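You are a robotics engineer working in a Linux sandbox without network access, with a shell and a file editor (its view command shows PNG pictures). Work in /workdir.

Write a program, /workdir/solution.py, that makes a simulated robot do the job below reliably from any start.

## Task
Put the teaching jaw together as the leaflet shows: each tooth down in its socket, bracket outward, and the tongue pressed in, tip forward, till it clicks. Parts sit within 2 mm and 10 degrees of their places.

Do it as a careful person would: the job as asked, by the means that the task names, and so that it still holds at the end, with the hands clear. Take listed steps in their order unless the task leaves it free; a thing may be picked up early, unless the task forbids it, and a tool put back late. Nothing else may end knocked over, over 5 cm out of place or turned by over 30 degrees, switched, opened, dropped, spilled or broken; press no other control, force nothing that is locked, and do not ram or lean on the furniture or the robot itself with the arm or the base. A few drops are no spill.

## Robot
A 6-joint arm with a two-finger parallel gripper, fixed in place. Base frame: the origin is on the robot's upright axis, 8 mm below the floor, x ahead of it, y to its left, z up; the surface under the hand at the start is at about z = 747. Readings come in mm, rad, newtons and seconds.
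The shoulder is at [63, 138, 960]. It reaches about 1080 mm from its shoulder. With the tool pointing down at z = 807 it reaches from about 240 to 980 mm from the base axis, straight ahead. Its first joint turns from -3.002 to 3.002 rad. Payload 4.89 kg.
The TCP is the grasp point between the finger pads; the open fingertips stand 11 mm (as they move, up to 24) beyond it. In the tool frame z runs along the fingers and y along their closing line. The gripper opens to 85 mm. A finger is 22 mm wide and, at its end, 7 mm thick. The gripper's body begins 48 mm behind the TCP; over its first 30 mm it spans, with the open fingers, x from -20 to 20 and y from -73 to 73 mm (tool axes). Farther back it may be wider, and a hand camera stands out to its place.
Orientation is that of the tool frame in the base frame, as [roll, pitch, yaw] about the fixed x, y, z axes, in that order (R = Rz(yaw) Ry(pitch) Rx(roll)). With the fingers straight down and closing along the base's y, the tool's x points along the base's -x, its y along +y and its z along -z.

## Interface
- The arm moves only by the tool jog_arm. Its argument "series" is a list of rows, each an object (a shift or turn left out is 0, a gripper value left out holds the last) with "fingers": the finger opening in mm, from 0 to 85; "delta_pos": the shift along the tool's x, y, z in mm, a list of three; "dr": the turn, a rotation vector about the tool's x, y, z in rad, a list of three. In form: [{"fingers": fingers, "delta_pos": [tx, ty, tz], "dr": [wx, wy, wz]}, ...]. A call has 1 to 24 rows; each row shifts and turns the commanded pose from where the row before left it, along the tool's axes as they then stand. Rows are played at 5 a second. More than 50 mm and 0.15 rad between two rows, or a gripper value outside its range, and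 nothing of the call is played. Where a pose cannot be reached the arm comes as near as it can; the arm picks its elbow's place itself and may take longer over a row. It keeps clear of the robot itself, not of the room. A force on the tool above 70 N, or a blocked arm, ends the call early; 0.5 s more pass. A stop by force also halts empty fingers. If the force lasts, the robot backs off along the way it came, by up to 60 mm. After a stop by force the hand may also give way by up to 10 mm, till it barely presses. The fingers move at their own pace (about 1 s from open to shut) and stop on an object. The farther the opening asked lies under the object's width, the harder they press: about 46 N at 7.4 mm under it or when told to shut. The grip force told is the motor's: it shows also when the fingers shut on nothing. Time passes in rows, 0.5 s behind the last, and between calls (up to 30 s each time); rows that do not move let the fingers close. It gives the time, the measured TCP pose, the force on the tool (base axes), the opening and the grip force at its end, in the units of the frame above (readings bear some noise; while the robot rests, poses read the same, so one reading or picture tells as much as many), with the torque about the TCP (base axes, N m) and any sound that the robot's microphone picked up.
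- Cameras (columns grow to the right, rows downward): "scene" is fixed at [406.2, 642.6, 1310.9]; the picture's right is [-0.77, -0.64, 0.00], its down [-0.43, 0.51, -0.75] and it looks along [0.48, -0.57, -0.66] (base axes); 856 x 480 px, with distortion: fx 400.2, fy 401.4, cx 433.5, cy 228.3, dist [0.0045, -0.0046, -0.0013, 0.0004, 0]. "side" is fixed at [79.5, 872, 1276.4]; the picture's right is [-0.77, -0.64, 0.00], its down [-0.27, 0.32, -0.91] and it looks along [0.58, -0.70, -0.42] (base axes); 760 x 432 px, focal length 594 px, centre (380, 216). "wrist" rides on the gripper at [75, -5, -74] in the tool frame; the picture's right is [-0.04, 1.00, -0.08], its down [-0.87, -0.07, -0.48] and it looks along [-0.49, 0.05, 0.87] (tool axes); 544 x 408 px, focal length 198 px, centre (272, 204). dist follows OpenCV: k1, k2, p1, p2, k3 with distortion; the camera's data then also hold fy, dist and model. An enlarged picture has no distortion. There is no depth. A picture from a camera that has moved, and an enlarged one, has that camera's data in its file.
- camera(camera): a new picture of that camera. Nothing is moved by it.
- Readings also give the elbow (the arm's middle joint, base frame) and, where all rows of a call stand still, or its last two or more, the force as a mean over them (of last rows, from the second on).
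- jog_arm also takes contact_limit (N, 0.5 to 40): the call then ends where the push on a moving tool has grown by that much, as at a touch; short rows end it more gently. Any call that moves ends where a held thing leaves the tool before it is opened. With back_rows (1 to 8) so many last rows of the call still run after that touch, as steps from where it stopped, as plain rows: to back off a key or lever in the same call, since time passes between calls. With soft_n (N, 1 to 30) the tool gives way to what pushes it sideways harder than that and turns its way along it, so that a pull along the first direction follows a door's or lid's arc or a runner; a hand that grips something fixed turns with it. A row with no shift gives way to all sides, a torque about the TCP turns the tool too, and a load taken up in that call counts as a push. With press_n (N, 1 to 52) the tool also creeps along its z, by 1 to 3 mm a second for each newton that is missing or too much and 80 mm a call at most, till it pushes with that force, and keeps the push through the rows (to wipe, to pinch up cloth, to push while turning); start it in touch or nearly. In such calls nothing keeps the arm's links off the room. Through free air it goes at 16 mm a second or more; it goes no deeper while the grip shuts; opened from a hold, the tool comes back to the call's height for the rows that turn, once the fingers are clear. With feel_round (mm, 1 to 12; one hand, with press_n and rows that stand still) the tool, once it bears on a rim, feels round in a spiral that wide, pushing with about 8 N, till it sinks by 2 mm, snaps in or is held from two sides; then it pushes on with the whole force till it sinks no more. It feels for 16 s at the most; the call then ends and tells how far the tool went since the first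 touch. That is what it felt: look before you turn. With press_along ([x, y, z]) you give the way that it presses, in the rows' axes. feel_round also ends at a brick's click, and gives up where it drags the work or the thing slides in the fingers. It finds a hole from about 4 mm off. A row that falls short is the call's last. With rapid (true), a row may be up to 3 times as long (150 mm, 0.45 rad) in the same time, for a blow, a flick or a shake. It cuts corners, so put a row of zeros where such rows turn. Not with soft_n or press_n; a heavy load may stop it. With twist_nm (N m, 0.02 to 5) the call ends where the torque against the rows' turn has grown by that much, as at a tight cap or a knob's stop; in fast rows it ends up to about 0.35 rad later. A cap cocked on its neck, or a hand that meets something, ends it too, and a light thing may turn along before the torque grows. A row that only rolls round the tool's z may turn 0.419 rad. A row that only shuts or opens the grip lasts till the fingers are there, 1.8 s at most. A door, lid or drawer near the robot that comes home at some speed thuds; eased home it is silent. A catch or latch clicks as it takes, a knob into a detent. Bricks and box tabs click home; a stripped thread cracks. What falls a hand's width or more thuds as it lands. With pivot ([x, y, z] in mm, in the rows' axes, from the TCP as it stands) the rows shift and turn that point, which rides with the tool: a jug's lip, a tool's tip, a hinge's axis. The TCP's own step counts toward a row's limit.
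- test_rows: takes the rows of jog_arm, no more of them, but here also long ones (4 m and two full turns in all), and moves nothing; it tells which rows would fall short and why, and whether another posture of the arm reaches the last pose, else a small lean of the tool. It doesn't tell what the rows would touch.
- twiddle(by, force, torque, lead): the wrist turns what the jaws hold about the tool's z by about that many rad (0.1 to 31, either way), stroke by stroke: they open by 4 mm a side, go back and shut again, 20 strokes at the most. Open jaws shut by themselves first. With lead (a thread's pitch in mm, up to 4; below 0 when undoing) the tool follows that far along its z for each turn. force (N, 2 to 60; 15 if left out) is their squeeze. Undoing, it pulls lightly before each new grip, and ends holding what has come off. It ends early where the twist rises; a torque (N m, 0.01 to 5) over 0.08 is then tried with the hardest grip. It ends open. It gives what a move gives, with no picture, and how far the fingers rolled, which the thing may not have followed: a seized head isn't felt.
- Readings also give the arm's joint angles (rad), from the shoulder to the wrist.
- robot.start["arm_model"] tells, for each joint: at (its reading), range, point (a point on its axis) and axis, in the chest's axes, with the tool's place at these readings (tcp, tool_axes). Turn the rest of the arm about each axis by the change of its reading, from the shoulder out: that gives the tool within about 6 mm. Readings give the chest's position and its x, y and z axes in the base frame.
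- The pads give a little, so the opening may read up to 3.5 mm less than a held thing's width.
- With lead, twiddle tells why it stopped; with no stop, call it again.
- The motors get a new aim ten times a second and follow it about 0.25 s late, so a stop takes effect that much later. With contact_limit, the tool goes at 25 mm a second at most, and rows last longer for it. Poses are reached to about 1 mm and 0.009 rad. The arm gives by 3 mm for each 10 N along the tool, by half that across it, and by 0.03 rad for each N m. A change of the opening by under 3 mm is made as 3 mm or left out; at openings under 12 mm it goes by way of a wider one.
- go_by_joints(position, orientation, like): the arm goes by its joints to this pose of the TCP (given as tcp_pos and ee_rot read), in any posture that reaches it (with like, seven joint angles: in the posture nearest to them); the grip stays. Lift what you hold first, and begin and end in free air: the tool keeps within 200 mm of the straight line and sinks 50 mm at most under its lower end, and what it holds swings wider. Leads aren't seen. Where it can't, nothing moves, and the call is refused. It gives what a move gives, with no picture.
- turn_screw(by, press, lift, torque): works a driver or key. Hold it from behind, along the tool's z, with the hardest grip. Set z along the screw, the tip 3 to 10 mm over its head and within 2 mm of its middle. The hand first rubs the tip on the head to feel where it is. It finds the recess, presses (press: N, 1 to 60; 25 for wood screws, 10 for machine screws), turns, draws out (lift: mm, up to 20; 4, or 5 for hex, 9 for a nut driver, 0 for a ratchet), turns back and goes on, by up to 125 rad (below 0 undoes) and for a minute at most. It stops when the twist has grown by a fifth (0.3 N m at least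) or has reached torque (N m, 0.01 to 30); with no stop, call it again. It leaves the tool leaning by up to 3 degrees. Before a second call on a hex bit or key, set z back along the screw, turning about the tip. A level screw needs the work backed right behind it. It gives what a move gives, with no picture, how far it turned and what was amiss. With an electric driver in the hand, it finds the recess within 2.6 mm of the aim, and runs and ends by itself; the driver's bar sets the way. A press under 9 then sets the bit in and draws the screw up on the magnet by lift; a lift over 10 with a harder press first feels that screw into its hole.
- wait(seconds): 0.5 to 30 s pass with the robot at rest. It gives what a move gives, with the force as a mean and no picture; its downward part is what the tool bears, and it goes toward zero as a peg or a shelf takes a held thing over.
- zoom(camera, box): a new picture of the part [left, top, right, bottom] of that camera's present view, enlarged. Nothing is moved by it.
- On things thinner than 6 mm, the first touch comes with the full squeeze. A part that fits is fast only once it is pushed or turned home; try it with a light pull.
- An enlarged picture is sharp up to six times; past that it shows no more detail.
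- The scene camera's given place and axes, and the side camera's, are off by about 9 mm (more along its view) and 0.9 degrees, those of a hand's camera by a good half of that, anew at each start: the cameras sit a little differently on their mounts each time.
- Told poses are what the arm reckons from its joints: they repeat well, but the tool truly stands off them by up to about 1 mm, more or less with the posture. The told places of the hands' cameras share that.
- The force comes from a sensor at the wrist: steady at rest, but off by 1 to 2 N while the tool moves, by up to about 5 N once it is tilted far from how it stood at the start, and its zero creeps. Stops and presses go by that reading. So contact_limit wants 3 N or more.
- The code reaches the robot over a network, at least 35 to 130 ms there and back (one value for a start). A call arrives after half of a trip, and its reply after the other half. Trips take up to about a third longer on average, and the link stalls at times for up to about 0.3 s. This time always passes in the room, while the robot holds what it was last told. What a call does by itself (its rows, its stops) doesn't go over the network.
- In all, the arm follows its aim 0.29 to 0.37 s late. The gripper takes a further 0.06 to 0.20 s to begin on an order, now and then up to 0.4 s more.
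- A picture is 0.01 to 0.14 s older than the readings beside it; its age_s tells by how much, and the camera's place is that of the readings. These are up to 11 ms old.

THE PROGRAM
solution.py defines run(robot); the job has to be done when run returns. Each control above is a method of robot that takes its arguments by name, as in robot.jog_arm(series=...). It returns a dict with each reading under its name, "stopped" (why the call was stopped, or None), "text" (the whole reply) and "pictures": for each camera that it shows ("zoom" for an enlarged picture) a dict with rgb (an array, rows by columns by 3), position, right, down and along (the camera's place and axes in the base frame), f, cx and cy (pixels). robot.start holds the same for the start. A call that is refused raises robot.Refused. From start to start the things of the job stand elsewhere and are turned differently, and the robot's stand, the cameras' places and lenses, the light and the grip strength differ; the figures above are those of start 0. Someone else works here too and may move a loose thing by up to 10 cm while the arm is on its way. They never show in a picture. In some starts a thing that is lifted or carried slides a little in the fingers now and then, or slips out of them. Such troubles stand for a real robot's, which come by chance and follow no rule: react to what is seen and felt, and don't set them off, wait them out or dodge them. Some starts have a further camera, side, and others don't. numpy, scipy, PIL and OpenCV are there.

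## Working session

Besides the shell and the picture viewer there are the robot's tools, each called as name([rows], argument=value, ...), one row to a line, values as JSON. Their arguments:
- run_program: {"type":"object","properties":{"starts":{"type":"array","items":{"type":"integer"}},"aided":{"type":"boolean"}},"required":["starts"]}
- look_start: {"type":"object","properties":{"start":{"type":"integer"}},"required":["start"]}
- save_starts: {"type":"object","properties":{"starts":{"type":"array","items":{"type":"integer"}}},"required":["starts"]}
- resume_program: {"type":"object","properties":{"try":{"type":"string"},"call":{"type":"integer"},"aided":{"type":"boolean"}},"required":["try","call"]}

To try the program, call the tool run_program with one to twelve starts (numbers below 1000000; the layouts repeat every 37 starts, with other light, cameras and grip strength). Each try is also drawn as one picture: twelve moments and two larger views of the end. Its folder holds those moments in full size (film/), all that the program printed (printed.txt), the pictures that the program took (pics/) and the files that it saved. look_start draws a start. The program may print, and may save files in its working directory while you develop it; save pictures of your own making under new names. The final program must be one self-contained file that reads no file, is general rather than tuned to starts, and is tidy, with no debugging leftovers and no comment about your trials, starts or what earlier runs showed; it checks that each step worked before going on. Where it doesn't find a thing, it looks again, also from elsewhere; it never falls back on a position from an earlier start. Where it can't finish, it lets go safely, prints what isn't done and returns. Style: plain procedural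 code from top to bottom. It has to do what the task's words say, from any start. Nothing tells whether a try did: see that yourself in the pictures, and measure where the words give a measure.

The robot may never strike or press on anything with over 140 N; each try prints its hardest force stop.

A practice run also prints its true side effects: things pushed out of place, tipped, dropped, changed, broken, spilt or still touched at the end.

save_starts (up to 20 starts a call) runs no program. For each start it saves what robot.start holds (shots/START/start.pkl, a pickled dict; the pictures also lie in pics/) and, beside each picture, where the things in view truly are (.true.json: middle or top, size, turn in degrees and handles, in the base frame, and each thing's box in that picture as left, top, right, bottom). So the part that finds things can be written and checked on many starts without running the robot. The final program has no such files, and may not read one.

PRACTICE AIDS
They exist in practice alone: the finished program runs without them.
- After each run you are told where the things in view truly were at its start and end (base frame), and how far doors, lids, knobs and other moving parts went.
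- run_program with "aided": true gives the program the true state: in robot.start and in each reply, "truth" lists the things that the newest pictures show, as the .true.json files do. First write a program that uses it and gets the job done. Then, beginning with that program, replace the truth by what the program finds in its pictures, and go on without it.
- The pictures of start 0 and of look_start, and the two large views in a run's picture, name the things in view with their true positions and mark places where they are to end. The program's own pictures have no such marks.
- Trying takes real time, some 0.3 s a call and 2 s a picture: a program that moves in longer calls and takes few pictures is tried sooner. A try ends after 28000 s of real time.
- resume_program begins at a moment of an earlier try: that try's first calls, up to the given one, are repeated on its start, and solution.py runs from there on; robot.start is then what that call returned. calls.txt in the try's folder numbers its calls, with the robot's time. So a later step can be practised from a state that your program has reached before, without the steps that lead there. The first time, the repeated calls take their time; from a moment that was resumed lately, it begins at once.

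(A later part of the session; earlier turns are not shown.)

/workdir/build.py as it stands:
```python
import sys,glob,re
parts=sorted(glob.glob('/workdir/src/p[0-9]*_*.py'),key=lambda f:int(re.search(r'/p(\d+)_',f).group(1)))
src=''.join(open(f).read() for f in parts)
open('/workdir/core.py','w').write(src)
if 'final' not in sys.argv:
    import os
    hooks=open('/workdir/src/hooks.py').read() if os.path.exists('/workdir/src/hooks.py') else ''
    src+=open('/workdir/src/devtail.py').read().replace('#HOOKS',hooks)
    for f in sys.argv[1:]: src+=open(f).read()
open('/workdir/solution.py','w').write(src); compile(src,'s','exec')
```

run_program(starts=[5142,5032,5196,5071,5128,5001,5094,5110,5162,5000,5006,5170])

```text
start 5142: the program ran to its end; ended at 1400 s after 651 calls; force stops 0; side effects: none; picture: runs/052_start5142/film.png
truly, at the start (base frame, mm): teaching jaw middle [656.0, 346.0, 762.0], turned 178.0 degrees; incisor middle [882.0, 660.0, 742.0], turned -51.0 degrees; incisor middle [793.0, 715.0, 742.0], turned -170.0 degrees; incisor middle [871.0, 102.0, 742.0], turned -43.0 degrees; incisor middle [752.0, 171.0, 772.0], turned 94.0 degrees; canine tooth middle [748.0, 635.0, 776.0], turned 88.0 degrees; canine tooth middle [696.0, 105.0, 776.0], turned -59.0 degrees; premolar middle [689.0, 649.0, 771.0], turned -99.0 degrees; premolar middle [633.0, 163.0, 771.0], turned 100.0 degrees; premolar middle [733.0, 575.0, 771.0], turned 77.0 degrees; premolar middle [812.0, 269.0, 744.0], turned -67.0 degrees; large molar middle [686.0, 488.0, 762.0], turned -77.0 degrees; large molar middle [756.0, 109.0, 770.0], turned -84.0 degrees; small molar middle [692.0, 167.0, 770.0], turned -175.0 degrees; small molar middle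 [675.0, 588.0, 769.0], turned 77.0 degrees; model tongue middle [820.0, 109.0, 779.0], turned 4.0 degrees
truly, at the end (base frame, mm): teaching jaw middle [656.0, 346.0, 762.0], turned 178.0 degrees; incisor middle [631.0, 408.0, 789.0], turned -151.0 degrees; incisor middle [669.0, 414.0, 789.0], turned 166.0 degrees; incisor middle [649.0, 415.0, 789.0], turned -170.0 degrees; incisor middle [686.0, 406.0, 789.0], turned 148.0 degrees; canine tooth middle [702.0, 392.0, 792.0], turned 130.0 degrees; canine tooth middle [614.0, 395.0, 792.0], turned -134.0 degrees; premolar middle [724.0, 350.0, 788.0], turned 110.0 degrees; premolar middle [715.0, 372.0, 788.0], turned 116.0 degrees; premolar middle [589.0, 354.0, 788.0], turned -110.0 degrees; premolar middle [600.0, 376.0, 788.0], turned -118.0 degrees; large molar middle [579.0, 325.0, 787.0], turned -103.0 degrees; large molar middle [731.0, 320.0, 787.0], turned 100.0 degrees; small molar middle [574.0, 291.0, 786.0], turned -95.0 degrees; small molar middle [735.0, 285.0, 786.0], turned 90.0 degrees; model tongue middle [655.0, 316.0, 779.0], turned 177.0 degrees
The jaw is put together.

start 5032: the program ran to its end; ended at 1142 s after 575 calls; force stops 0; side effects: none; picture: runs/052_start5032/film.png
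truly, at the start (base frame, mm): teaching jaw middle [699.0, 219.0, 773.0], turned -95.0 degrees; incisor middle [590.0, 390.0, 753.0], turned -133.0 degrees; incisor middle [724.0, 573.0, 753.0], turned 113.0 degrees; incisor middle [553.0, 95.0, 753.0], turned -109.0 degrees; incisor middle [750.0, 30.0, 784.0], turned 94.0 degrees; canine tooth middle [779.0, 472.0, 788.0], turned 117.0 degrees; canine tooth middle [705.0, -45.0, 787.0], turned 112.0 degrees; premolar middle [719.0, 474.0, 782.0], turned 88.0 degrees; premolar middle [545.0, 23.0, 756.0], turned 38.0 degrees; premolar middle [777.0, 410.0, 782.0], turned -86.0 degrees; premolar middle [863.0, 132.0, 756.0], turned 125.0 degrees; large molar middle [659.0, 476.0, 782.0], turned 88.0 degrees; large molar middle [764.0, -31.0, 783.0], turned 112.0 degrees; small molar middle [691.0, 16.0, 781.0], turned 103.0 degrees; small molar middle [717.0, 412.0, 781.0], turned -88.0 degrees; model tongue middle [826.0, -21.0, 790.0], turned 13.0 degrees
truly, at the end (base frame, mm): teaching jaw middle [699.0, 219.0, 773.0], turned -95.0 degrees; incisor middle [631.0, 235.0, 800.0], turned -106.0 degrees; incisor middle [636.0, 197.0, 800.0], turned -63.0 degrees; incisor middle [630.0, 216.0, 800.0], turned -81.0 degrees; incisor middle [640.0, 252.0, 800.0], turned -126.0 degrees; canine tooth middle [648.0, 180.0, 803.0], turned -47.0 degrees; canine tooth middle [656.0, 267.0, 803.0], turned -143.0 degrees; premolar middle [699.0, 288.0, 799.0], turned -165.0 degrees; premolar middle [666.0, 164.0, 799.0], turned -36.0 degrees; premolar middle [687.0, 152.0, 799.0], turned -25.0 degrees; premolar middle [676.0, 279.0, 799.0], turned -156.0 degrees; large molar middle [729.0, 293.0, 798.0], turned -176.0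 degrees; large molar middle [716.0, 141.0, 798.0], turned -17.0 degrees; small molar middle [750.0, 134.0, 798.0], turned -8.0 degrees; small molar middle [764.0, 294.0, 798.0], turned 178.0 degrees; model tongue middle [728.0, 217.0, 791.0], turned -95.0 degrees
Looking again: stopped in row 8: the held thing left the tool; the commanded pose is now the measured one.
Looking again: stopped in row 12: the held thing left the tool; the commanded pose is now the measured one.
The jaw is put together.

start 5196: the program ran to its end; ended at 1125 s after 574 calls; force stops 0; side effects: none; picture: runs/052_start5196/film.png
truly, at the start (base frame, mm): teaching jaw middle [727.0, 231.0, 771.0], turned 164.0 degrees; incisor middle [937.0, 525.0, 752.0], turned -81.0 degrees; incisor middle [744.0, 576.0, 752.0], turned 22.0 degrees; incisor middle [926.0, -23.0, 754.0], turned 115.0 degrees; incisor middle [739.0, 17.0, 781.0], turned -72.0 degrees; canine tooth middle [788.0, 501.0, 783.0], turned -91.0 degrees; canine tooth middle [694.0, -50.0, 784.0], turned 123.0 degrees; premolar middle [732.0, 503.0, 779.0], turned 89.0 degrees; premolar middle [585.0, 99.0, 754.0], turned 97.0 degrees; premolar middle [787.0, 443.0, 779.0], turned 89.0 degrees; premolar middle [792.0, 39.0, 779.0], turned -84.0 degrees; large molar middle [676.0, 504.0, 778.0], turned 89.0 degrees; large molar middle [750.0, -40.0, 778.0], turned 100.0 degrees; small molar middle [684.0, 7.0, 778.0], turned 11.0 degrees; small molar middle [731.0, 444.0, 778.0], turned 96.0 degrees; model tongue middle [808.0, -33.0, 787.0], turned 10.0 degrees
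truly, at the end (base frame, mm): teaching jaw middle [727.0, 231.0, 771.0], turned 164.0 degrees; incisor middle [736.0, 296.0, 796.0], turned 175.0 degrees; incisor middle [753.0, 291.0, 796.0], turned 152.0 degrees; incisor middle [718.0, 293.0, 796.0], turned -164.0 degrees; incisor middle [767.0, 279.0, 796.0], turned 132.0 degrees; canine tooth middle [700.0, 285.0, 799.0], turned -150.0 degrees; canine tooth middle [779.0, 263.0, 799.0], turned 122.0 degrees; premolar middle [789.0, 219.0, 795.0], turned 94.0 degrees; premolar middle [682.0, 271.0, 795.0], turned -136.0 degrees; premolar middle [667.0, 254.0, 795.0], turned -131.0 degrees; premolar middle [786.0, 241.0, 795.0], turned 103.0 degrees; large molar middle [789.0, 190.0, 794.0], turned 85.0 degrees; large molar middle [652.0, 230.0, 794.0], turned -118.0 degrees; small molar middle [639.0, 199.0, 793.0], turned -107.0 degrees; small molar middle [784.0, 158.0, 793.0], turned 77.0 degrees; model tongue middle [719.0, 204.0, 787.0], turned 164.0 degrees
Looking again: stopped in row 1: the held thing left the tool; the commanded pose is now the measured one.
Looking again: the fingers missed the incisor.
The jaw is put together.

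start 5071: the program ran to its end; ended at 1173 s after 588 calls; force stops 0; side effects: none; picture: runs/052_start5071/film.png
truly, at the start (base frame, mm): teaching jaw middle [678.0, 384.0, 771.0], turned -102.0 degrees; incisor middle [677.0, 568.0, 781.0], turned 76.0 degrees; incisor middle [824.0, 690.0, 752.0], turned -83.0 degrees; incisor middle [544.0, 213.0, 752.0], turned -84.0 degrees; incisor middle [727.0, 124.0, 781.0], turned 85.0 degrees; canine tooth middle [801.0, 608.0, 785.0], turned -87.0 degrees; canine tooth middle [664.0, 69.0, 785.0], turned 56.0 degrees; premolar middle [744.0, 617.0, 780.0], turned 76.0 degrees; premolar middle [859.0, 83.0, 754.0], turned 94.0 degrees; premolar middle [792.0, 549.0, 782.0], turned 97.0 degrees; premolar middle [818.0, 296.0, 754.0], turned -69.0 degrees; large molar middle [524.0, 510.0, 771.0], turned 143.0 degrees; large molar middle [721.0, 64.0, 780.0], turned -84.0 degrees; small molar middle [669.0, 129.0, 779.0], turned 104.0 degrees; small molar middle [734.0, 558.0, 780.0], turned 171.0 degrees; model tongue middle [782.0, 55.0, 788.0], turned -5.0 degrees
truly, at the end (base frame, mm): teaching jaw middle [596.0, 379.0, 771.0], turned -104.0 degrees; incisor middle [546.0, 418.0, 797.0], turned -136.0 degrees; incisor middle [533.0, 367.0, 797.0], turned -72.0 degrees; incisor middle [530.0, 385.0, 797.0], turned -93.0 degrees; incisor middle [534.0, 403.0, 797.0], turned -115.0 degrees; canine tooth middle [542.0, 348.0, 800.0], turned -55.0 degrees; canine tooth middle [563.0, 430.0, 800.0], turned -153.0 degrees; premolar middle [606.0, 443.0, 796.0], turned -174.0 degrees; premolar middle [557.0, 331.0, 796.0], turned -43.0 degrees; premolar middle [575.0, 317.0,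 796.0], turned -40.0 degrees; premolar middle [584.0, 439.0, 796.0], turned -165.0 degrees; large molar middle [601.0, 302.0, 795.0], turned -23.0 degrees; large molar middle [636.0, 444.0, 795.0], turned 178.0 degrees; small molar middle [632.0, 290.0, 794.0], turned -16.0 degrees; small molar middle [669.0, 441.0, 794.0], turned 171.0 degrees; model tongue middle [624.0, 372.0, 788.0], turned -105.0 degrees
Looking again: the incisor did not go home.
The jaw is put together.

start 5128: the program ran to its end; ended at 902 s after 465 calls; force stops 0; side effects: none; picture: runs/052_start5128/film.png
truly, at the start (base frame, mm): teaching jaw middle [608.0, 358.0, 773.0], turned -96.0 degrees; incisor middle [510.0, 508.0, 783.0], turned -77.0 degrees; incisor middle [663.0, 689.0, 753.0], turned -39.0 degrees; incisor middle [470.0, 171.0, 753.0], turned -42.0 degrees; incisor middle [664.0, 110.0, 783.0], turned 115.0 degrees; canine tooth middle [618.0, 589.0, 788.0], turned -53.0 degrees; canine tooth middle [637.0, 28.0, 786.0], turned 121.0 degrees; premolar middle [559.0, 579.0, 782.0], turned -77.0 degrees; premolar middle [547.0, 170.0, 755.0], turned 150.0 degrees; premolar middle [629.0, 528.0, 784.0], turned -61.0 degrees; premolar middle [771.0, 184.0, 755.0], turned -102.0 degrees; large molar middle [431.0, 404.0, 773.0], turned -51.0 degrees; large molar middle [691.0, 54.0, 781.0], turned 115.0 degrees; small molar middle [610.0, 85.0, 780.0], turned 115.0 degrees; small molar middle [570.0, 518.0, 781.0], turned -74.0 degrees; model tongue middle [750.0, 77.0, 790.0], turned 27.0 degrees
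truly, at the end (base frame, mm): teaching jaw middle [608.0, 358.0, 773.0], turned -96.0 degrees; incisor middle [550.0, 391.0, 800.0], turned -126.0 degrees; incisor middle [544.0, 337.0, 800.0], turned -65.0 degrees; incisor middle [539.0, 355.0, 800.0], turned -84.0 degrees; incisor middle [541.0, 374.0, 800.0], turned -107.0 degrees; canine tooth middle [566.0, 406.0, 803.0], turned -142.0 degrees; canine tooth middle [557.0, 319.0, 803.0], turned -48.0 degrees; premolar middle [610.0, 426.0, 798.0], turned -167.0 degrees; premolar middle [575.0, 303.0, 798.0], turned -31.0 degrees; premolar middle [587.0, 418.0, 798.0], turned -156.0 degrees; premolar middle [596.0, 291.0, 798.0], turned -26.0 degrees; large molar middle [624.0, 280.0, 798.0], turned -17.0 degrees; large molar middle [639.0, 431.0, 797.0], turned -174.0 degrees; small molar middle [658.0, 272.0, 797.0], turned -9.0 degrees; small molar middle [674.0, 432.0, 797.0], turned 175.0 degrees; model tongue middle [638.0, 355.0, 790.0], turned -96.0 degrees
The jaw is put together.

start 5001: the program ran to its end; ended at 999 s after 516 calls; force stops 0; side effects: none; picture: runs/052_start5001/film.png
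truly, at the start (base frame, mm): teaching jaw middle [582.0, 335.0, 773.0], turned -173.0 degrees; incisor middle [415.0, 507.0, 754.0], turned -112.0 degrees; incisor middle [639.0, 693.0, 754.0], turned 32.0 degrees; incisor middle [463.0, 187.0, 754.0], turned -42.0 degrees; incisor middle [660.0, 142.0, 783.0], turned 106.0 degrees; canine tooth middle [605.0, 575.0, 786.0], turned -77.0 degrees; canine tooth middle [610.0, 75.0, 787.0], turned -111.0 degrees; premolar middle [548.0, 572.0, 782.0], turned -92.0 degrees; premolar middle [488.0, 156.0, 756.0], turned -109.0 degrees; premolar middle [608.0, 516.0, 784.0], turned 78.0 degrees; premolar middle [727.0, 399.0, 756.0], turned 48.0 degrees; large molar middle [491.0, 569.0, 781.0], turned 93.0 degrees; large molar middle [667.0, 83.0, 782.0], turned 108.0 degrees; small molar middle [603.0, 134.0, 780.0], turned -77.0 degrees; small molar middle [551.0, 513.0, 781.0], turned -96.0 degrees; model tongue middle [727.0, 87.0, 789.0], turned -173.0 degrees
truly, at the end (base frame, mm): teaching jaw middle [582.0, 335.0, 773.0], turned -173.0 degrees; incisor middle [565.0, 399.0, 799.0], turned -161.0 degrees; incisor middle [583.0, 401.0, 799.0], turned 174.0 degrees; incisor middle [549.0, 389.0, 799.0], turned -142.0 degrees; incisor middle [601.0, 396.0, 799.0], turned 156.0 degrees; canine tooth middle [618.0, 385.0, 801.0], turned 139.0 degrees; canine tooth middle [535.0, 374.0, 801.0], turned -124.0 degrees; premolar middle [646.0, 348.0, 797.0], turned 118.0 degrees; premolar middle [634.0, 368.0, 797.0], turned 127.0 degrees; premolar middle [517.0, 332.0, 797.0], turned -103.0 degrees; premolar middle [524.0, 354.0, 797.0], turned -115.0 degrees; large molar middle [658.0, 321.0, 797.0], turned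 109.0 degrees; large molar middle [513.0, 303.0, 797.0], turned -96.0 degrees; small molar middle [513.0, 270.0, 796.0], turned -86.0 degrees; small molar middle [665.0, 289.0, 796.0], turned 99.0 degrees; model tongue middle [586.0, 306.0, 789.0], turned -173.0 degrees
The jaw is put together.

start 5094: the program ran to its end; ended at 927 s after 486 calls; force stops 0; side effects: none; picture: runs/052_start5094/film.png
truly, at the start (base frame, mm): teaching jaw middle [671.0, 326.0, 762.0], turned -74.0 degrees; incisor middle [609.0, 512.0, 772.0], turned -76.0 degrees; incisor middle [735.0, 629.0, 771.0], turned 119.0 degrees; incisor middle [893.0, 100.0, 744.0], turned -97.0 degrees; incisor middle [767.0, 113.0, 771.0], turned 90.0 degrees; canine tooth middle [686.0, 607.0, 775.0], turned 127.0 degrees; canine tooth middle [712.0, 58.0, 774.0], turned 87.0 degrees; premolar middle [636.0, 585.0, 772.0], turned -94.0 degrees; premolar middle [728.0, 207.0, 746.0], turned -37.0 degrees; premolar middle [708.0, 556.0, 771.0], turned -75.0 degrees; premolar middle [867.0, 192.0, 746.0], turned -110.0 degrees; large molar middle [587.0, 563.0, 770.0], turned -73.0 degrees; large molar middle [766.0, 57.0, 769.0], turned 84.0 degrees; small molar middle [713.0, 114.0, 769.0], turned 0.0 degrees; small molar middle [659.0, 534.0, 770.0], turned 128.0 degrees; model tongue middle [823.0, 52.0, 777.0], turned 179.0 degrees
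truly, at the end (base frame, mm): teaching jaw middle [671.0, 326.0, 762.0], turned -74.0 degrees; incisor middle [614.0, 300.0, 786.0], turned -59.0 degrees; incisor middle [611.0, 334.0, 786.0], turned -107.0 degrees; incisor middle [625.0, 286.0, 786.0], turned -44.0 degrees; incisor middle [609.0, 317.0, 786.0], turned -85.0 degrees; canine tooth middle [642.0, 276.0, 789.0], turned -20.0 degrees; canine tooth middle [619.0, 352.0, 789.0], turned -119.0 degrees; premolar middle [649.0, 383.0, 785.0], turned -142.0 degrees; premolar middle [633.0, 369.0, 785.0], turned -134.0 degrees; premolar middle [683.0, 266.0, 785.0], turned -3.0 degrees; premolar middle [662.0, 269.0, 785.0], turned -14.0 degrees; large molar middle [672.0, 398.0, 784.0], turned -152.0 degrees; large molar middle [711.0, 266.0, 784.0], turned 4.0 degrees; small molar middle [742.0, 272.0, 784.0], turned 12.0 degrees; small molar middle [701.0, 410.0, 784.0], turned -161.0 degrees; model tongue middle [697.0, 334.0, 777.0], turned -73.0 degrees
The jaw is put together.

start 5110: the program ran to its end; ended at 978 s after 532 calls; force stops 0; side effects: none; picture: runs/052_start5110/film.png
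truly, at the start (base frame, mm): teaching jaw middle [714.0, 386.0, 755.0], turned -85.0 degrees; incisor middle [570.0, 485.0, 736.0], turned -35.0 degrees; incisor middle [728.0, 711.0, 736.0], turned 87.0 degrees; incisor middle [618.0, 222.0, 736.0], turned 141.0 degrees; incisor middle [748.0, 165.0, 766.0], turned -61.0 degrees; canine tooth middle [739.0, 630.0, 768.0], turned 108.0 degrees; canine tooth middle [713.0, 92.0, 769.0], turned -99.0 degrees; premolar middle [682.0, 625.0, 764.0], turned 87.0 degrees; premolar middle [580.0, 242.0, 738.0], turned 121.0 degrees; premolar middle [743.0, 572.0, 765.0], turned -75.0 degrees; premolar middle [832.0, 382.0, 738.0], turned -23.0 degrees; large molar middle [626.0, 620.0, 763.0], turned 91.0 degrees; large molar middle [767.0, 110.0, 763.0], turned -66.0 degrees; small molar middle [695.0, 147.0, 762.0], turned 109.0 degrees; small molar middle [687.0, 567.0, 764.0], turned -108.0 degrees; model tongue middle [825.0, 125.0, 771.0], turned 20.0 degrees
truly, at the end (base frame, mm): teaching jaw middle [714.0, 386.0, 755.0], turned -85.0 degrees; incisor middle [649.0, 389.0, 780.0], turned -97.0 degrees; incisor middle [659.0, 355.0, 780.0], turned -53.0 degrees; incisor middle [651.0, 371.0, 780.0], turned -74.0 degrees; incisor middle [655.0, 406.0, 780.0], turned -120.0 degrees; canine tooth middle [673.0, 341.0, 783.0], turned -41.0 degrees; canine tooth middle [666.0, 423.0, 783.0], turned -133.0 degrees; premolar middle [703.0, 449.0, 779.0], turned -157.0 degrees; premolar middle [693.0, 329.0, 779.0], turned -25.0 degrees; premolar middle [714.0, 322.0, 779.0], turned -15.0 degrees; premolar middle [683.0, 438.0, 779.0], turned -147.0 degrees; large molar middle [730.0, 459.0, 778.0], turned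 -163.0 degrees; large molar middle [742.0, 316.0, 778.0], turned -7.0 degrees; small molar middle [775.0, 315.0, 778.0], turned 2.0 degrees; small molar middle [762.0, 466.0, 778.0], turned -172.0 degrees; model tongue middle [742.0, 388.0, 771.0], turned -85.0 degrees
Looking again: stopped in row 8: the held thing left the tool; the commanded pose is now the measured one.
The jaw is put together.

start 5162: the program ran to its end; ended at 971 s after 503 calls; force stops 0; side effects: none; picture: runs/052_start5162/film.png
truly, at the start (base frame, mm): teaching jaw middle [743.0, 335.0, 763.0], turned -162.0 degrees; incisor middle [568.0, 416.0, 745.0], turned 81.0 degrees; incisor middle [755.0, 653.0, 745.0], turned -37.0 degrees; incisor middle [665.0, 188.0, 745.0], turned 164.0 degrees; incisor middle [788.0, 85.0, 773.0], turned 76.0 degrees; canine tooth middle [769.0, 558.0, 775.0], turned 85.0 degrees; canine tooth middle [727.0, 34.0, 776.0], turned -121.0 degrees; premolar middle [713.0, 562.0, 771.0], turned 86.0 degrees; premolar middle [675.0, -25.0, 747.0], turned -161.0 degrees; premolar middle [764.0, 501.0, 771.0], turned 85.0 degrees; premolar middle [845.0, 90.0, 771.0], turned 84.0 degrees; large molar middle [658.0, 567.0, 771.0], turned -101.0 degrees; large molar middle [782.0, 28.0, 771.0], turned -102.0 degrees; small molar middle [733.0, 91.0, 771.0], turned 174.0 degrees; small molar middle [709.0, 505.0, 771.0], turned 97.0 degrees; model tongue middle [840.0, 18.0, 779.0], turned 174.0 degrees
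truly, at the end (base frame, mm): teaching jaw middle [743.0, 335.0, 763.0], turned -162.0 degrees; incisor middle [732.0, 398.0, 788.0], turned -173.0 degrees; incisor middle [750.0, 396.0, 788.0], turned 167.0 degrees; incisor middle [702.0, 381.0, 788.0], turned -130.0 degrees; incisor middle [715.0, 392.0, 788.0], turned -151.0 degrees; canine tooth middle [768.0, 389.0, 791.0], turned 150.0 degrees; canine tooth middle [692.0, 364.0, 791.0], turned -114.0 degrees; premolar middle [801.0, 359.0, 787.0], turned 128.0 degrees; premolar middle [685.0, 343.0, 787.0], turned -104.0 degrees; premolar middle [682.0, 320.0, 787.0], turned -92.0 degrees; premolar middle [786.0, 375.0, 787.0], turned 137.0 degrees; large molar middle [817.0, 336.0, 786.0], turned 119.0 degrees; large molar middle [683.0, 292.0, 786.0], turned -83.0 degrees; small molar middle [689.0, 261.0, 785.0], turned -75.0 degrees; small molar middle [831.0, 306.0, 785.0], turned 111.0 degrees; model tongue middle [752.0, 309.0, 779.0], turned -162.0 degrees
The jaw is put together.

start 5000: the program ran to its end; ended at 919 s after 489 calls; force stops 0; side effects: none; picture: runs/052_start5000/film.png
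truly, at the start (base frame, mm): teaching jaw middle [694.0, 304.0, 764.0], turned -75.0 degrees; incisor middle [550.0, 400.0, 745.0], turned -82.0 degrees; incisor middle [675.0, 669.0, 745.0], turned -174.0 degrees; incisor middle [557.0, 114.0, 745.0], turned -172.0 degrees; incisor middle [776.0, 95.0, 774.0], turned 104.0 degrees; canine tooth middle [710.0, 554.0, 778.0], turned -58.0 degrees; canine tooth middle [726.0, 30.0, 777.0], turned 96.0 degrees; premolar middle [653.0, 550.0, 773.0], turned -84.0 degrees; premolar middle [722.0, 183.0, 747.0], turned 166.0 degrees; premolar middle [714.0, 495.0, 774.0], turned -75.0 degrees; premolar middle [843.0, 275.0, 747.0], turned 91.0 degrees; large molar middle [596.0, 546.0, 772.0], turned -84.0 degrees; large molar middle [783.0, 36.0, 772.0], turned 96.0 degrees; small molar middle [719.0, 89.0, 772.0], turned 86.0 degrees; small molar middle [657.0, 491.0, 771.0], turned 94.0 degrees; model tongue middle [843.0, 38.0, 780.0], turned 6.0 degrees
truly, at the end (base frame, mm): teaching jaw middle [694.0, 304.0, 764.0], turned -75.0 degrees; incisor middle [628.0, 297.0, 790.0], turned -87.0 degrees; incisor middle [644.0, 264.0, 790.0], turned -46.0 degrees; incisor middle [633.0, 279.0, 790.0], turned -65.0 degrees; incisor middle [631.0, 314.0, 790.0], turned -107.0 degrees; canine tooth middle [661.0, 252.0, 792.0], turned -28.0 degrees; canine tooth middle [640.0, 333.0, 792.0], turned -124.0 degrees; premolar middle [672.0, 365.0, 788.0], turned -145.0 degrees; premolar middle [682.0, 244.0, 788.0], turned -18.0 degrees; premolar middle [705.0, 240.0, 788.0], turned -8.0 degrees; premolar middle [654.0, 351.0, 788.0], turned -136.0 degrees; large molar middle [698.0, 380.0, 788.0], turned -154.0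 degrees; large molar middle [734.0, 239.0, 788.0], turned 3.0 degrees; small molar middle [767.0, 244.0, 787.0], turned 12.0 degrees; small molar middle [728.0, 392.0, 787.0], turned -164.0 degrees; model tongue middle [721.0, 311.0, 780.0], turned -77.0 degrees
The jaw is put together.

start 5006: the program ran to its end; ended at 1024 s after 523 calls; force stops 0; side effects: none; picture: runs/052_start5006/film.png
truly, at the start (base frame, mm): teaching jaw middle [587.0, 322.0, 760.0], turned -89.0 degrees; incisor middle [780.0, 587.0, 741.0], turned 165.0 degrees; incisor middle [619.0, 645.0, 741.0], turned -130.0 degrees; incisor middle [450.0, 111.0, 741.0], turned -25.0 degrees; incisor middle [664.0, 105.0, 772.0], turned -110.0 degrees; canine tooth middle [643.0, 565.0, 775.0], turned -107.0 degrees; canine tooth middle [543.0, -23.0, 743.0], turned -7.0 degrees; premolar middle [584.0, 554.0, 770.0], turned 105.0 degrees; premolar middle [786.0, -32.0, 743.0], turned 66.0 degrees; premolar middle [655.0, 504.0, 770.0], turned 101.0 degrees; premolar middle [743.0, 216.0, 743.0], turned 43.0 degrees; large molar middle [421.0, 452.0, 760.0], turned 155.0 degrees; large molar middle [653.0, 43.0, 769.0], turned 80.0 degrees; small molar middle [605.0, 115.0, 768.0], turned 86.0 degrees; small molar middle [596.0, 493.0, 769.0], turned -68.0 degrees; model tongue middle [715.0, 28.0, 778.0], turned -10.0 degrees
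truly, at the end (base frame, mm): teaching jaw middle [587.0, 322.0, 760.0], turned -89.0 degrees; incisor middle [518.0, 330.0, 787.0], turned -100.0 degrees; incisor middle [518.0, 311.0, 787.0], turned -76.0 degrees; incisor middle [526.0, 293.0, 787.0], turned -57.0 degrees; incisor middle [525.0, 348.0, 787.0], turned -123.0 degrees; canine tooth middle [539.0, 365.0, 790.0], turned -137.0 degrees; canine tooth middle [540.0, 277.0, 790.0], turned -41.0 degrees; premolar middle [580.0, 389.0, 786.0], turned -156.0 degrees; premolar middle [560.0, 264.0, 786.0], turned -29.0 degrees; premolar middle [582.0, 254.0, 786.0], turned -20.0 degrees; premolar middle [559.0, 379.0, 786.0], turned -150.0 degrees; large molar middle [612.0, 245.0, 785.0], turned -10.0 degrees; large molar middle [610.0, 398.0, 785.0], turned -168.0 degrees; small molar middle [646.0, 242.0, 785.0], turned -4.0 degrees; small molar middle [644.0, 403.0, 785.0], turned -176.0 degrees; model tongue middle [617.0, 322.0, 778.0], turned -89.0 degrees
Looking again: stopped in row 8: the held thing left the tool; the commanded pose is now the measured one.
The jaw is put together.

start 5170: the program ran to its end; ended at 974 s after 515 calls; force stops 0; side effects: none; picture: runs/052_start5170/film.png
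truly, at the start (base frame, mm): teaching jaw middle [613.0, 330.0, 775.0], turned -170.0 degrees; incisor middle [653.0, 463.0, 756.0], turned 18.0 degrees; incisor middle [686.0, 708.0, 756.0], turned -118.0 degrees; incisor middle [531.0, 89.0, 785.0], turned 90.0 degrees; incisor middle [648.0, 150.0, 785.0], turned -86.0 degrees; canine tooth middle [657.0, 610.0, 789.0], turned 71.0 degrees; canine tooth middle [590.0, 89.0, 789.0], turned 78.0 degrees; premolar middle [599.0, 610.0, 785.0], turned -99.0 degrees; premolar middle [481.0, 245.0, 758.0], turned 92.0 degrees; premolar middle [657.0, 549.0, 784.0], turned -95.0 degrees; premolar middle [711.0, 215.0, 758.0], turned -37.0 degrees; large molar middle [540.0, 609.0, 783.0], turned 90.0 degrees; large molar middle [648.0, 90.0, 784.0], turned -82.0 degrees; small molar middle [589.0, 150.0, 784.0], turned -180.0 degrees; small molar middle [599.0, 549.0, 784.0], turned -113.0 degrees; model tongue middle [710.0, 86.0, 792.0], turned -180.0 degrees
truly, at the end (base frame, mm): teaching jaw middle [613.0, 330.0, 775.0], turned -170.0 degrees; incisor middle [592.0, 394.0, 801.0], turned -159.0 degrees; incisor middle [611.0, 397.0, 801.0], turned 177.0 degrees; incisor middle [629.0, 393.0, 801.0], turned 157.0 degrees; incisor middle [576.0, 384.0, 801.0], turned -141.0 degrees; canine tooth middle [647.0, 382.0, 804.0], turned 147.0 degrees; canine tooth middle [563.0, 368.0, 804.0], turned -122.0 degrees; premolar middle [677.0, 347.0, 800.0], turned 120.0 degrees; premolar middle [553.0, 347.0, 800.0], turned -110.0 degrees; premolar middle [663.0, 366.0, 800.0], turned 130.0 degrees; premolar middle [547.0, 324.0, 800.0], turned -96.0 degrees; large molar middle [690.0, 320.0, 799.0], turned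 111.0 degrees; large molar middle [543.0, 294.0, 799.0], turned -91.0 degrees; small molar middle [545.0, 261.0, 799.0], turned -83.0 degrees; small molar middle [700.0, 287.0, 799.0], turned 103.0 degrees; model tongue middle [618.0, 301.0, 792.0], turned -171.0 degrees
The jaw is put together.
```

```bash
cd /workdir && python3 build.py final && wc -l solution.py && diff -rq src tmp/src_052; ls runs | tail -15
```

```text
1738 solution.py
051_start5182
051_start5191
051_start740012
052_start5000
052_start5001
052_start5006
052_start5032
052_start5071
052_start5094
052_start5110
052_start5128
052_start5142
052_start5162
052_start5170
052_start5196
```

View /workdir/runs/052_start5071/film.png

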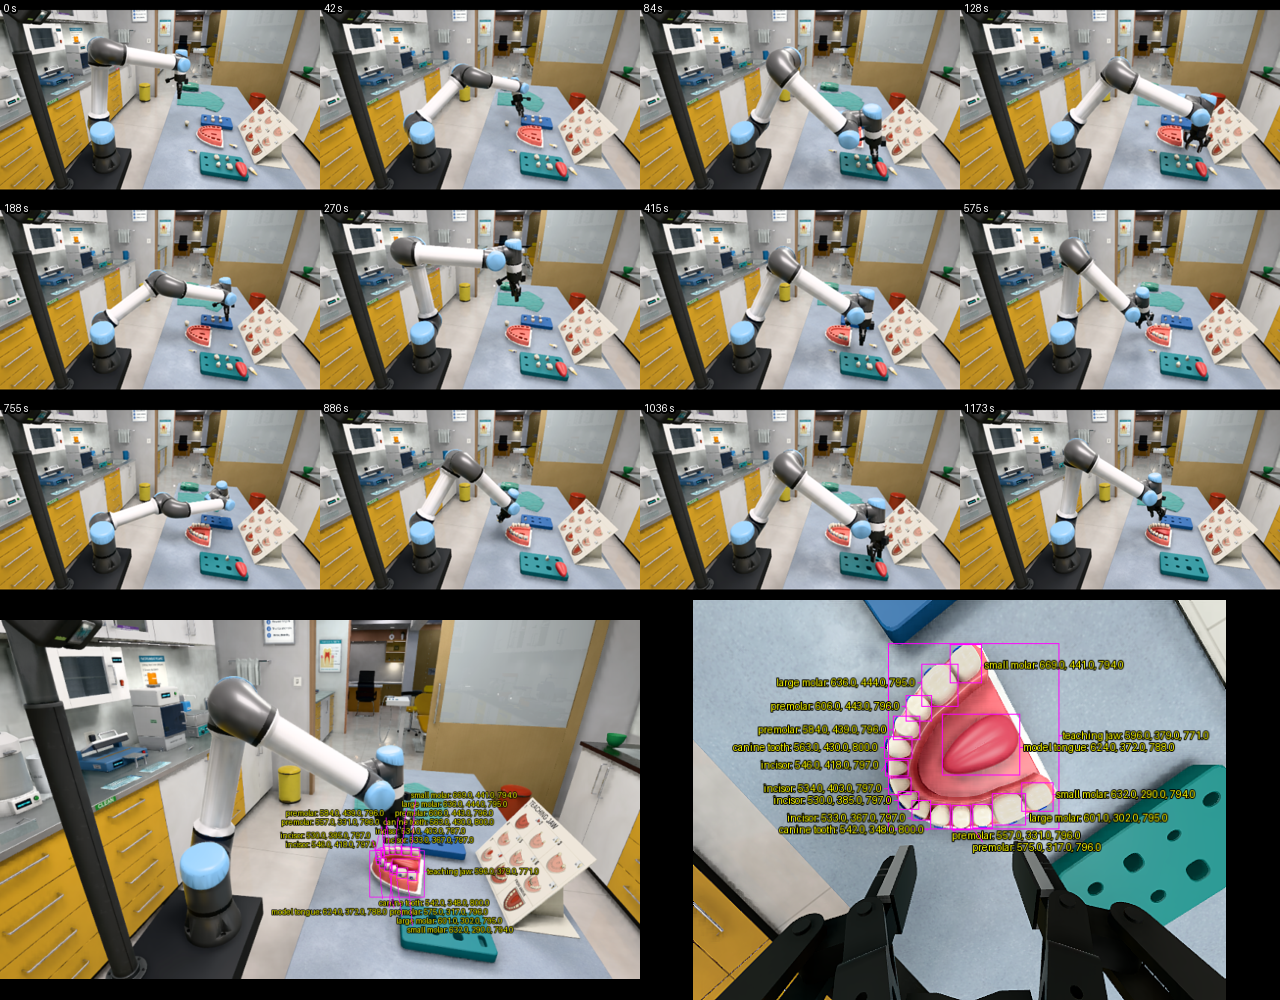

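```bash
cd /workdir && cat runs/052_start5071/printed.txt | head -40; sed -n 1,90p runs/052_start5071/calls.txt | cut -c1-220; ls runs/052_start5071/pics | head -80
```

```text
Looking again: the incisor did not go home.
The jaw is put together.
1 0.1 s camera
2 1.6 s wait
3 2.6 s jog_arm
4 5.1 s jog_arm
5 5.2 s zoom
6 8.4 s jog_arm
7 8.4 s zoom
8 13.8 s jog_arm
9 13.9 s zoom
10 19.4 s jog_arm
11 20.4 s jog_arm
12 20.4 s zoom
13 23.9 s jog_arm
14 23.9 s zoom
15 29.1 s jog_arm
16 29.2 s zoom
17 32.3 s jog_arm
18 32.4 s zoom
19 35.5 s jog_arm
20 35.6 s zoom
21 38.5 s jog_arm
22 38.6 s zoom
23 42.1 s jog_arm
24 42.1 s zoom
25 46.3 s jog_arm
26 46.3 s zoom
27 49.8 s jog_arm
28 49.9 s zoom
29 52.7 s jog_arm
30 52.7 s zoom
31 55.5 s jog_arm
32 55.5 s zoom
33 58.3 s jog_arm
34 58.4 s zoom
35 61.1 s jog_arm
36 61.2 s zoom
37 66.1 s jog_arm
38 66.1 s zoom
39 70.7 s jog_arm
40 70.8 s zoom
41 75.3 s jog_arm
42 75.4 s zoom
43 78.8 s jog_arm
44 78.8 s zoom
45 84.4 s jog_arm
46 84.5 s zoom
47 88.3 s jog_arm
48 88.3 s zoom
49 92.1 s jog_arm
50 92.2 s zoom
51 97.8 s jog_arm
52 97.8 s zoom
53 101.8 s jog_arm
54 101.9 s zoom
55 105.7 s jog_arm
56 105.7 s zoom
57 111.3 s jog_arm
58 111.4 s zoom
59 115.8 s jog_arm
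60 115.8 s zoom
61 119.4 s jog_arm
62 119.4 s zoom
63 124.6 s jog_arm
64 124.7 s zoom
65 128.4 s jog_arm
66 128.5 s zoom
67 131.9 s jog_arm
68 131.9 s zoom
69 137.2 s jog_arm
70 137.2 s zoom
71 141.0 s jog_arm
72 141.0 s zoom
73 144.6 s jog_arm
74 144.6 s zoom
75 150.2 s jog_arm
76 150.2 s zoom
77 154.2 s jog_arm
78 154.3 s zoom
79 158.8 s jog_arm
80 158.8 s zoom
81 163.8 s jog_arm
82 163.8 s zoom
83 166.6 s jog_arm
84 166.6 s zoom
85 170.9 s jog_arm
86 170.9 s zoom
87 175.9 s jog_arm
88 176.0 s zoom
89 178.9 s jog_arm
90 179.0 s zoom
000_scene.json
000_scene.png
000_side.json
000_side.png
000_wrist.json
000_wrist.png
001_wrist.json
001_wrist.png
006_zoom.json
006_zoom.png
008_zoom.json
008_zoom.png
011_zoom.json
011_zoom.png
015_zoom.json
015_zoom.png
017_zoom.json
017_zoom.png
020_zoom.json
020_zoom.png
022_zoom.json
022_zoom.png
025_zoom.json
025_zoom.png
027_zoom.json
027_zoom.png
030_zoom.json
030_zoom.png
032_zoom.json
032_zoom.png
035_zoom.json
035_zoom.png
037_zoom.json
037_zoom.png
040_zoom.json
040_zoom.png
042_zoom.json
042_zoom.png
045_zoom.json
045_zoom.png
047_zoom.json
047_zoom.png
050_zoom.json
050_zoom.png
052_zoom.json
052_zoom.png
055_zoom.json
055_zoom.png
058_zoom.json
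058_zoom.png
060_zoom.json
060_zoom.png
063_zoom.json
063_zoom.png
066_zoom.json
066_zoom.png
068_zoom.json
068_zoom.png
071_zoom.json
071_zoom.png
074_zoom.json
074_zoom.png
076_zoom.json
076_zoom.png
079_zoom.json
079_zoom.png
081_zoom.json
081_zoom.png
084_zoom.json
084_zoom.png
086_zoom.json
086_zoom.png
089_zoom.json
089_zoom.png
091_zoom.json
091_zoom.png
094_zoom.json
094_zoom.png
096_zoom.json
096_zoom.png
```

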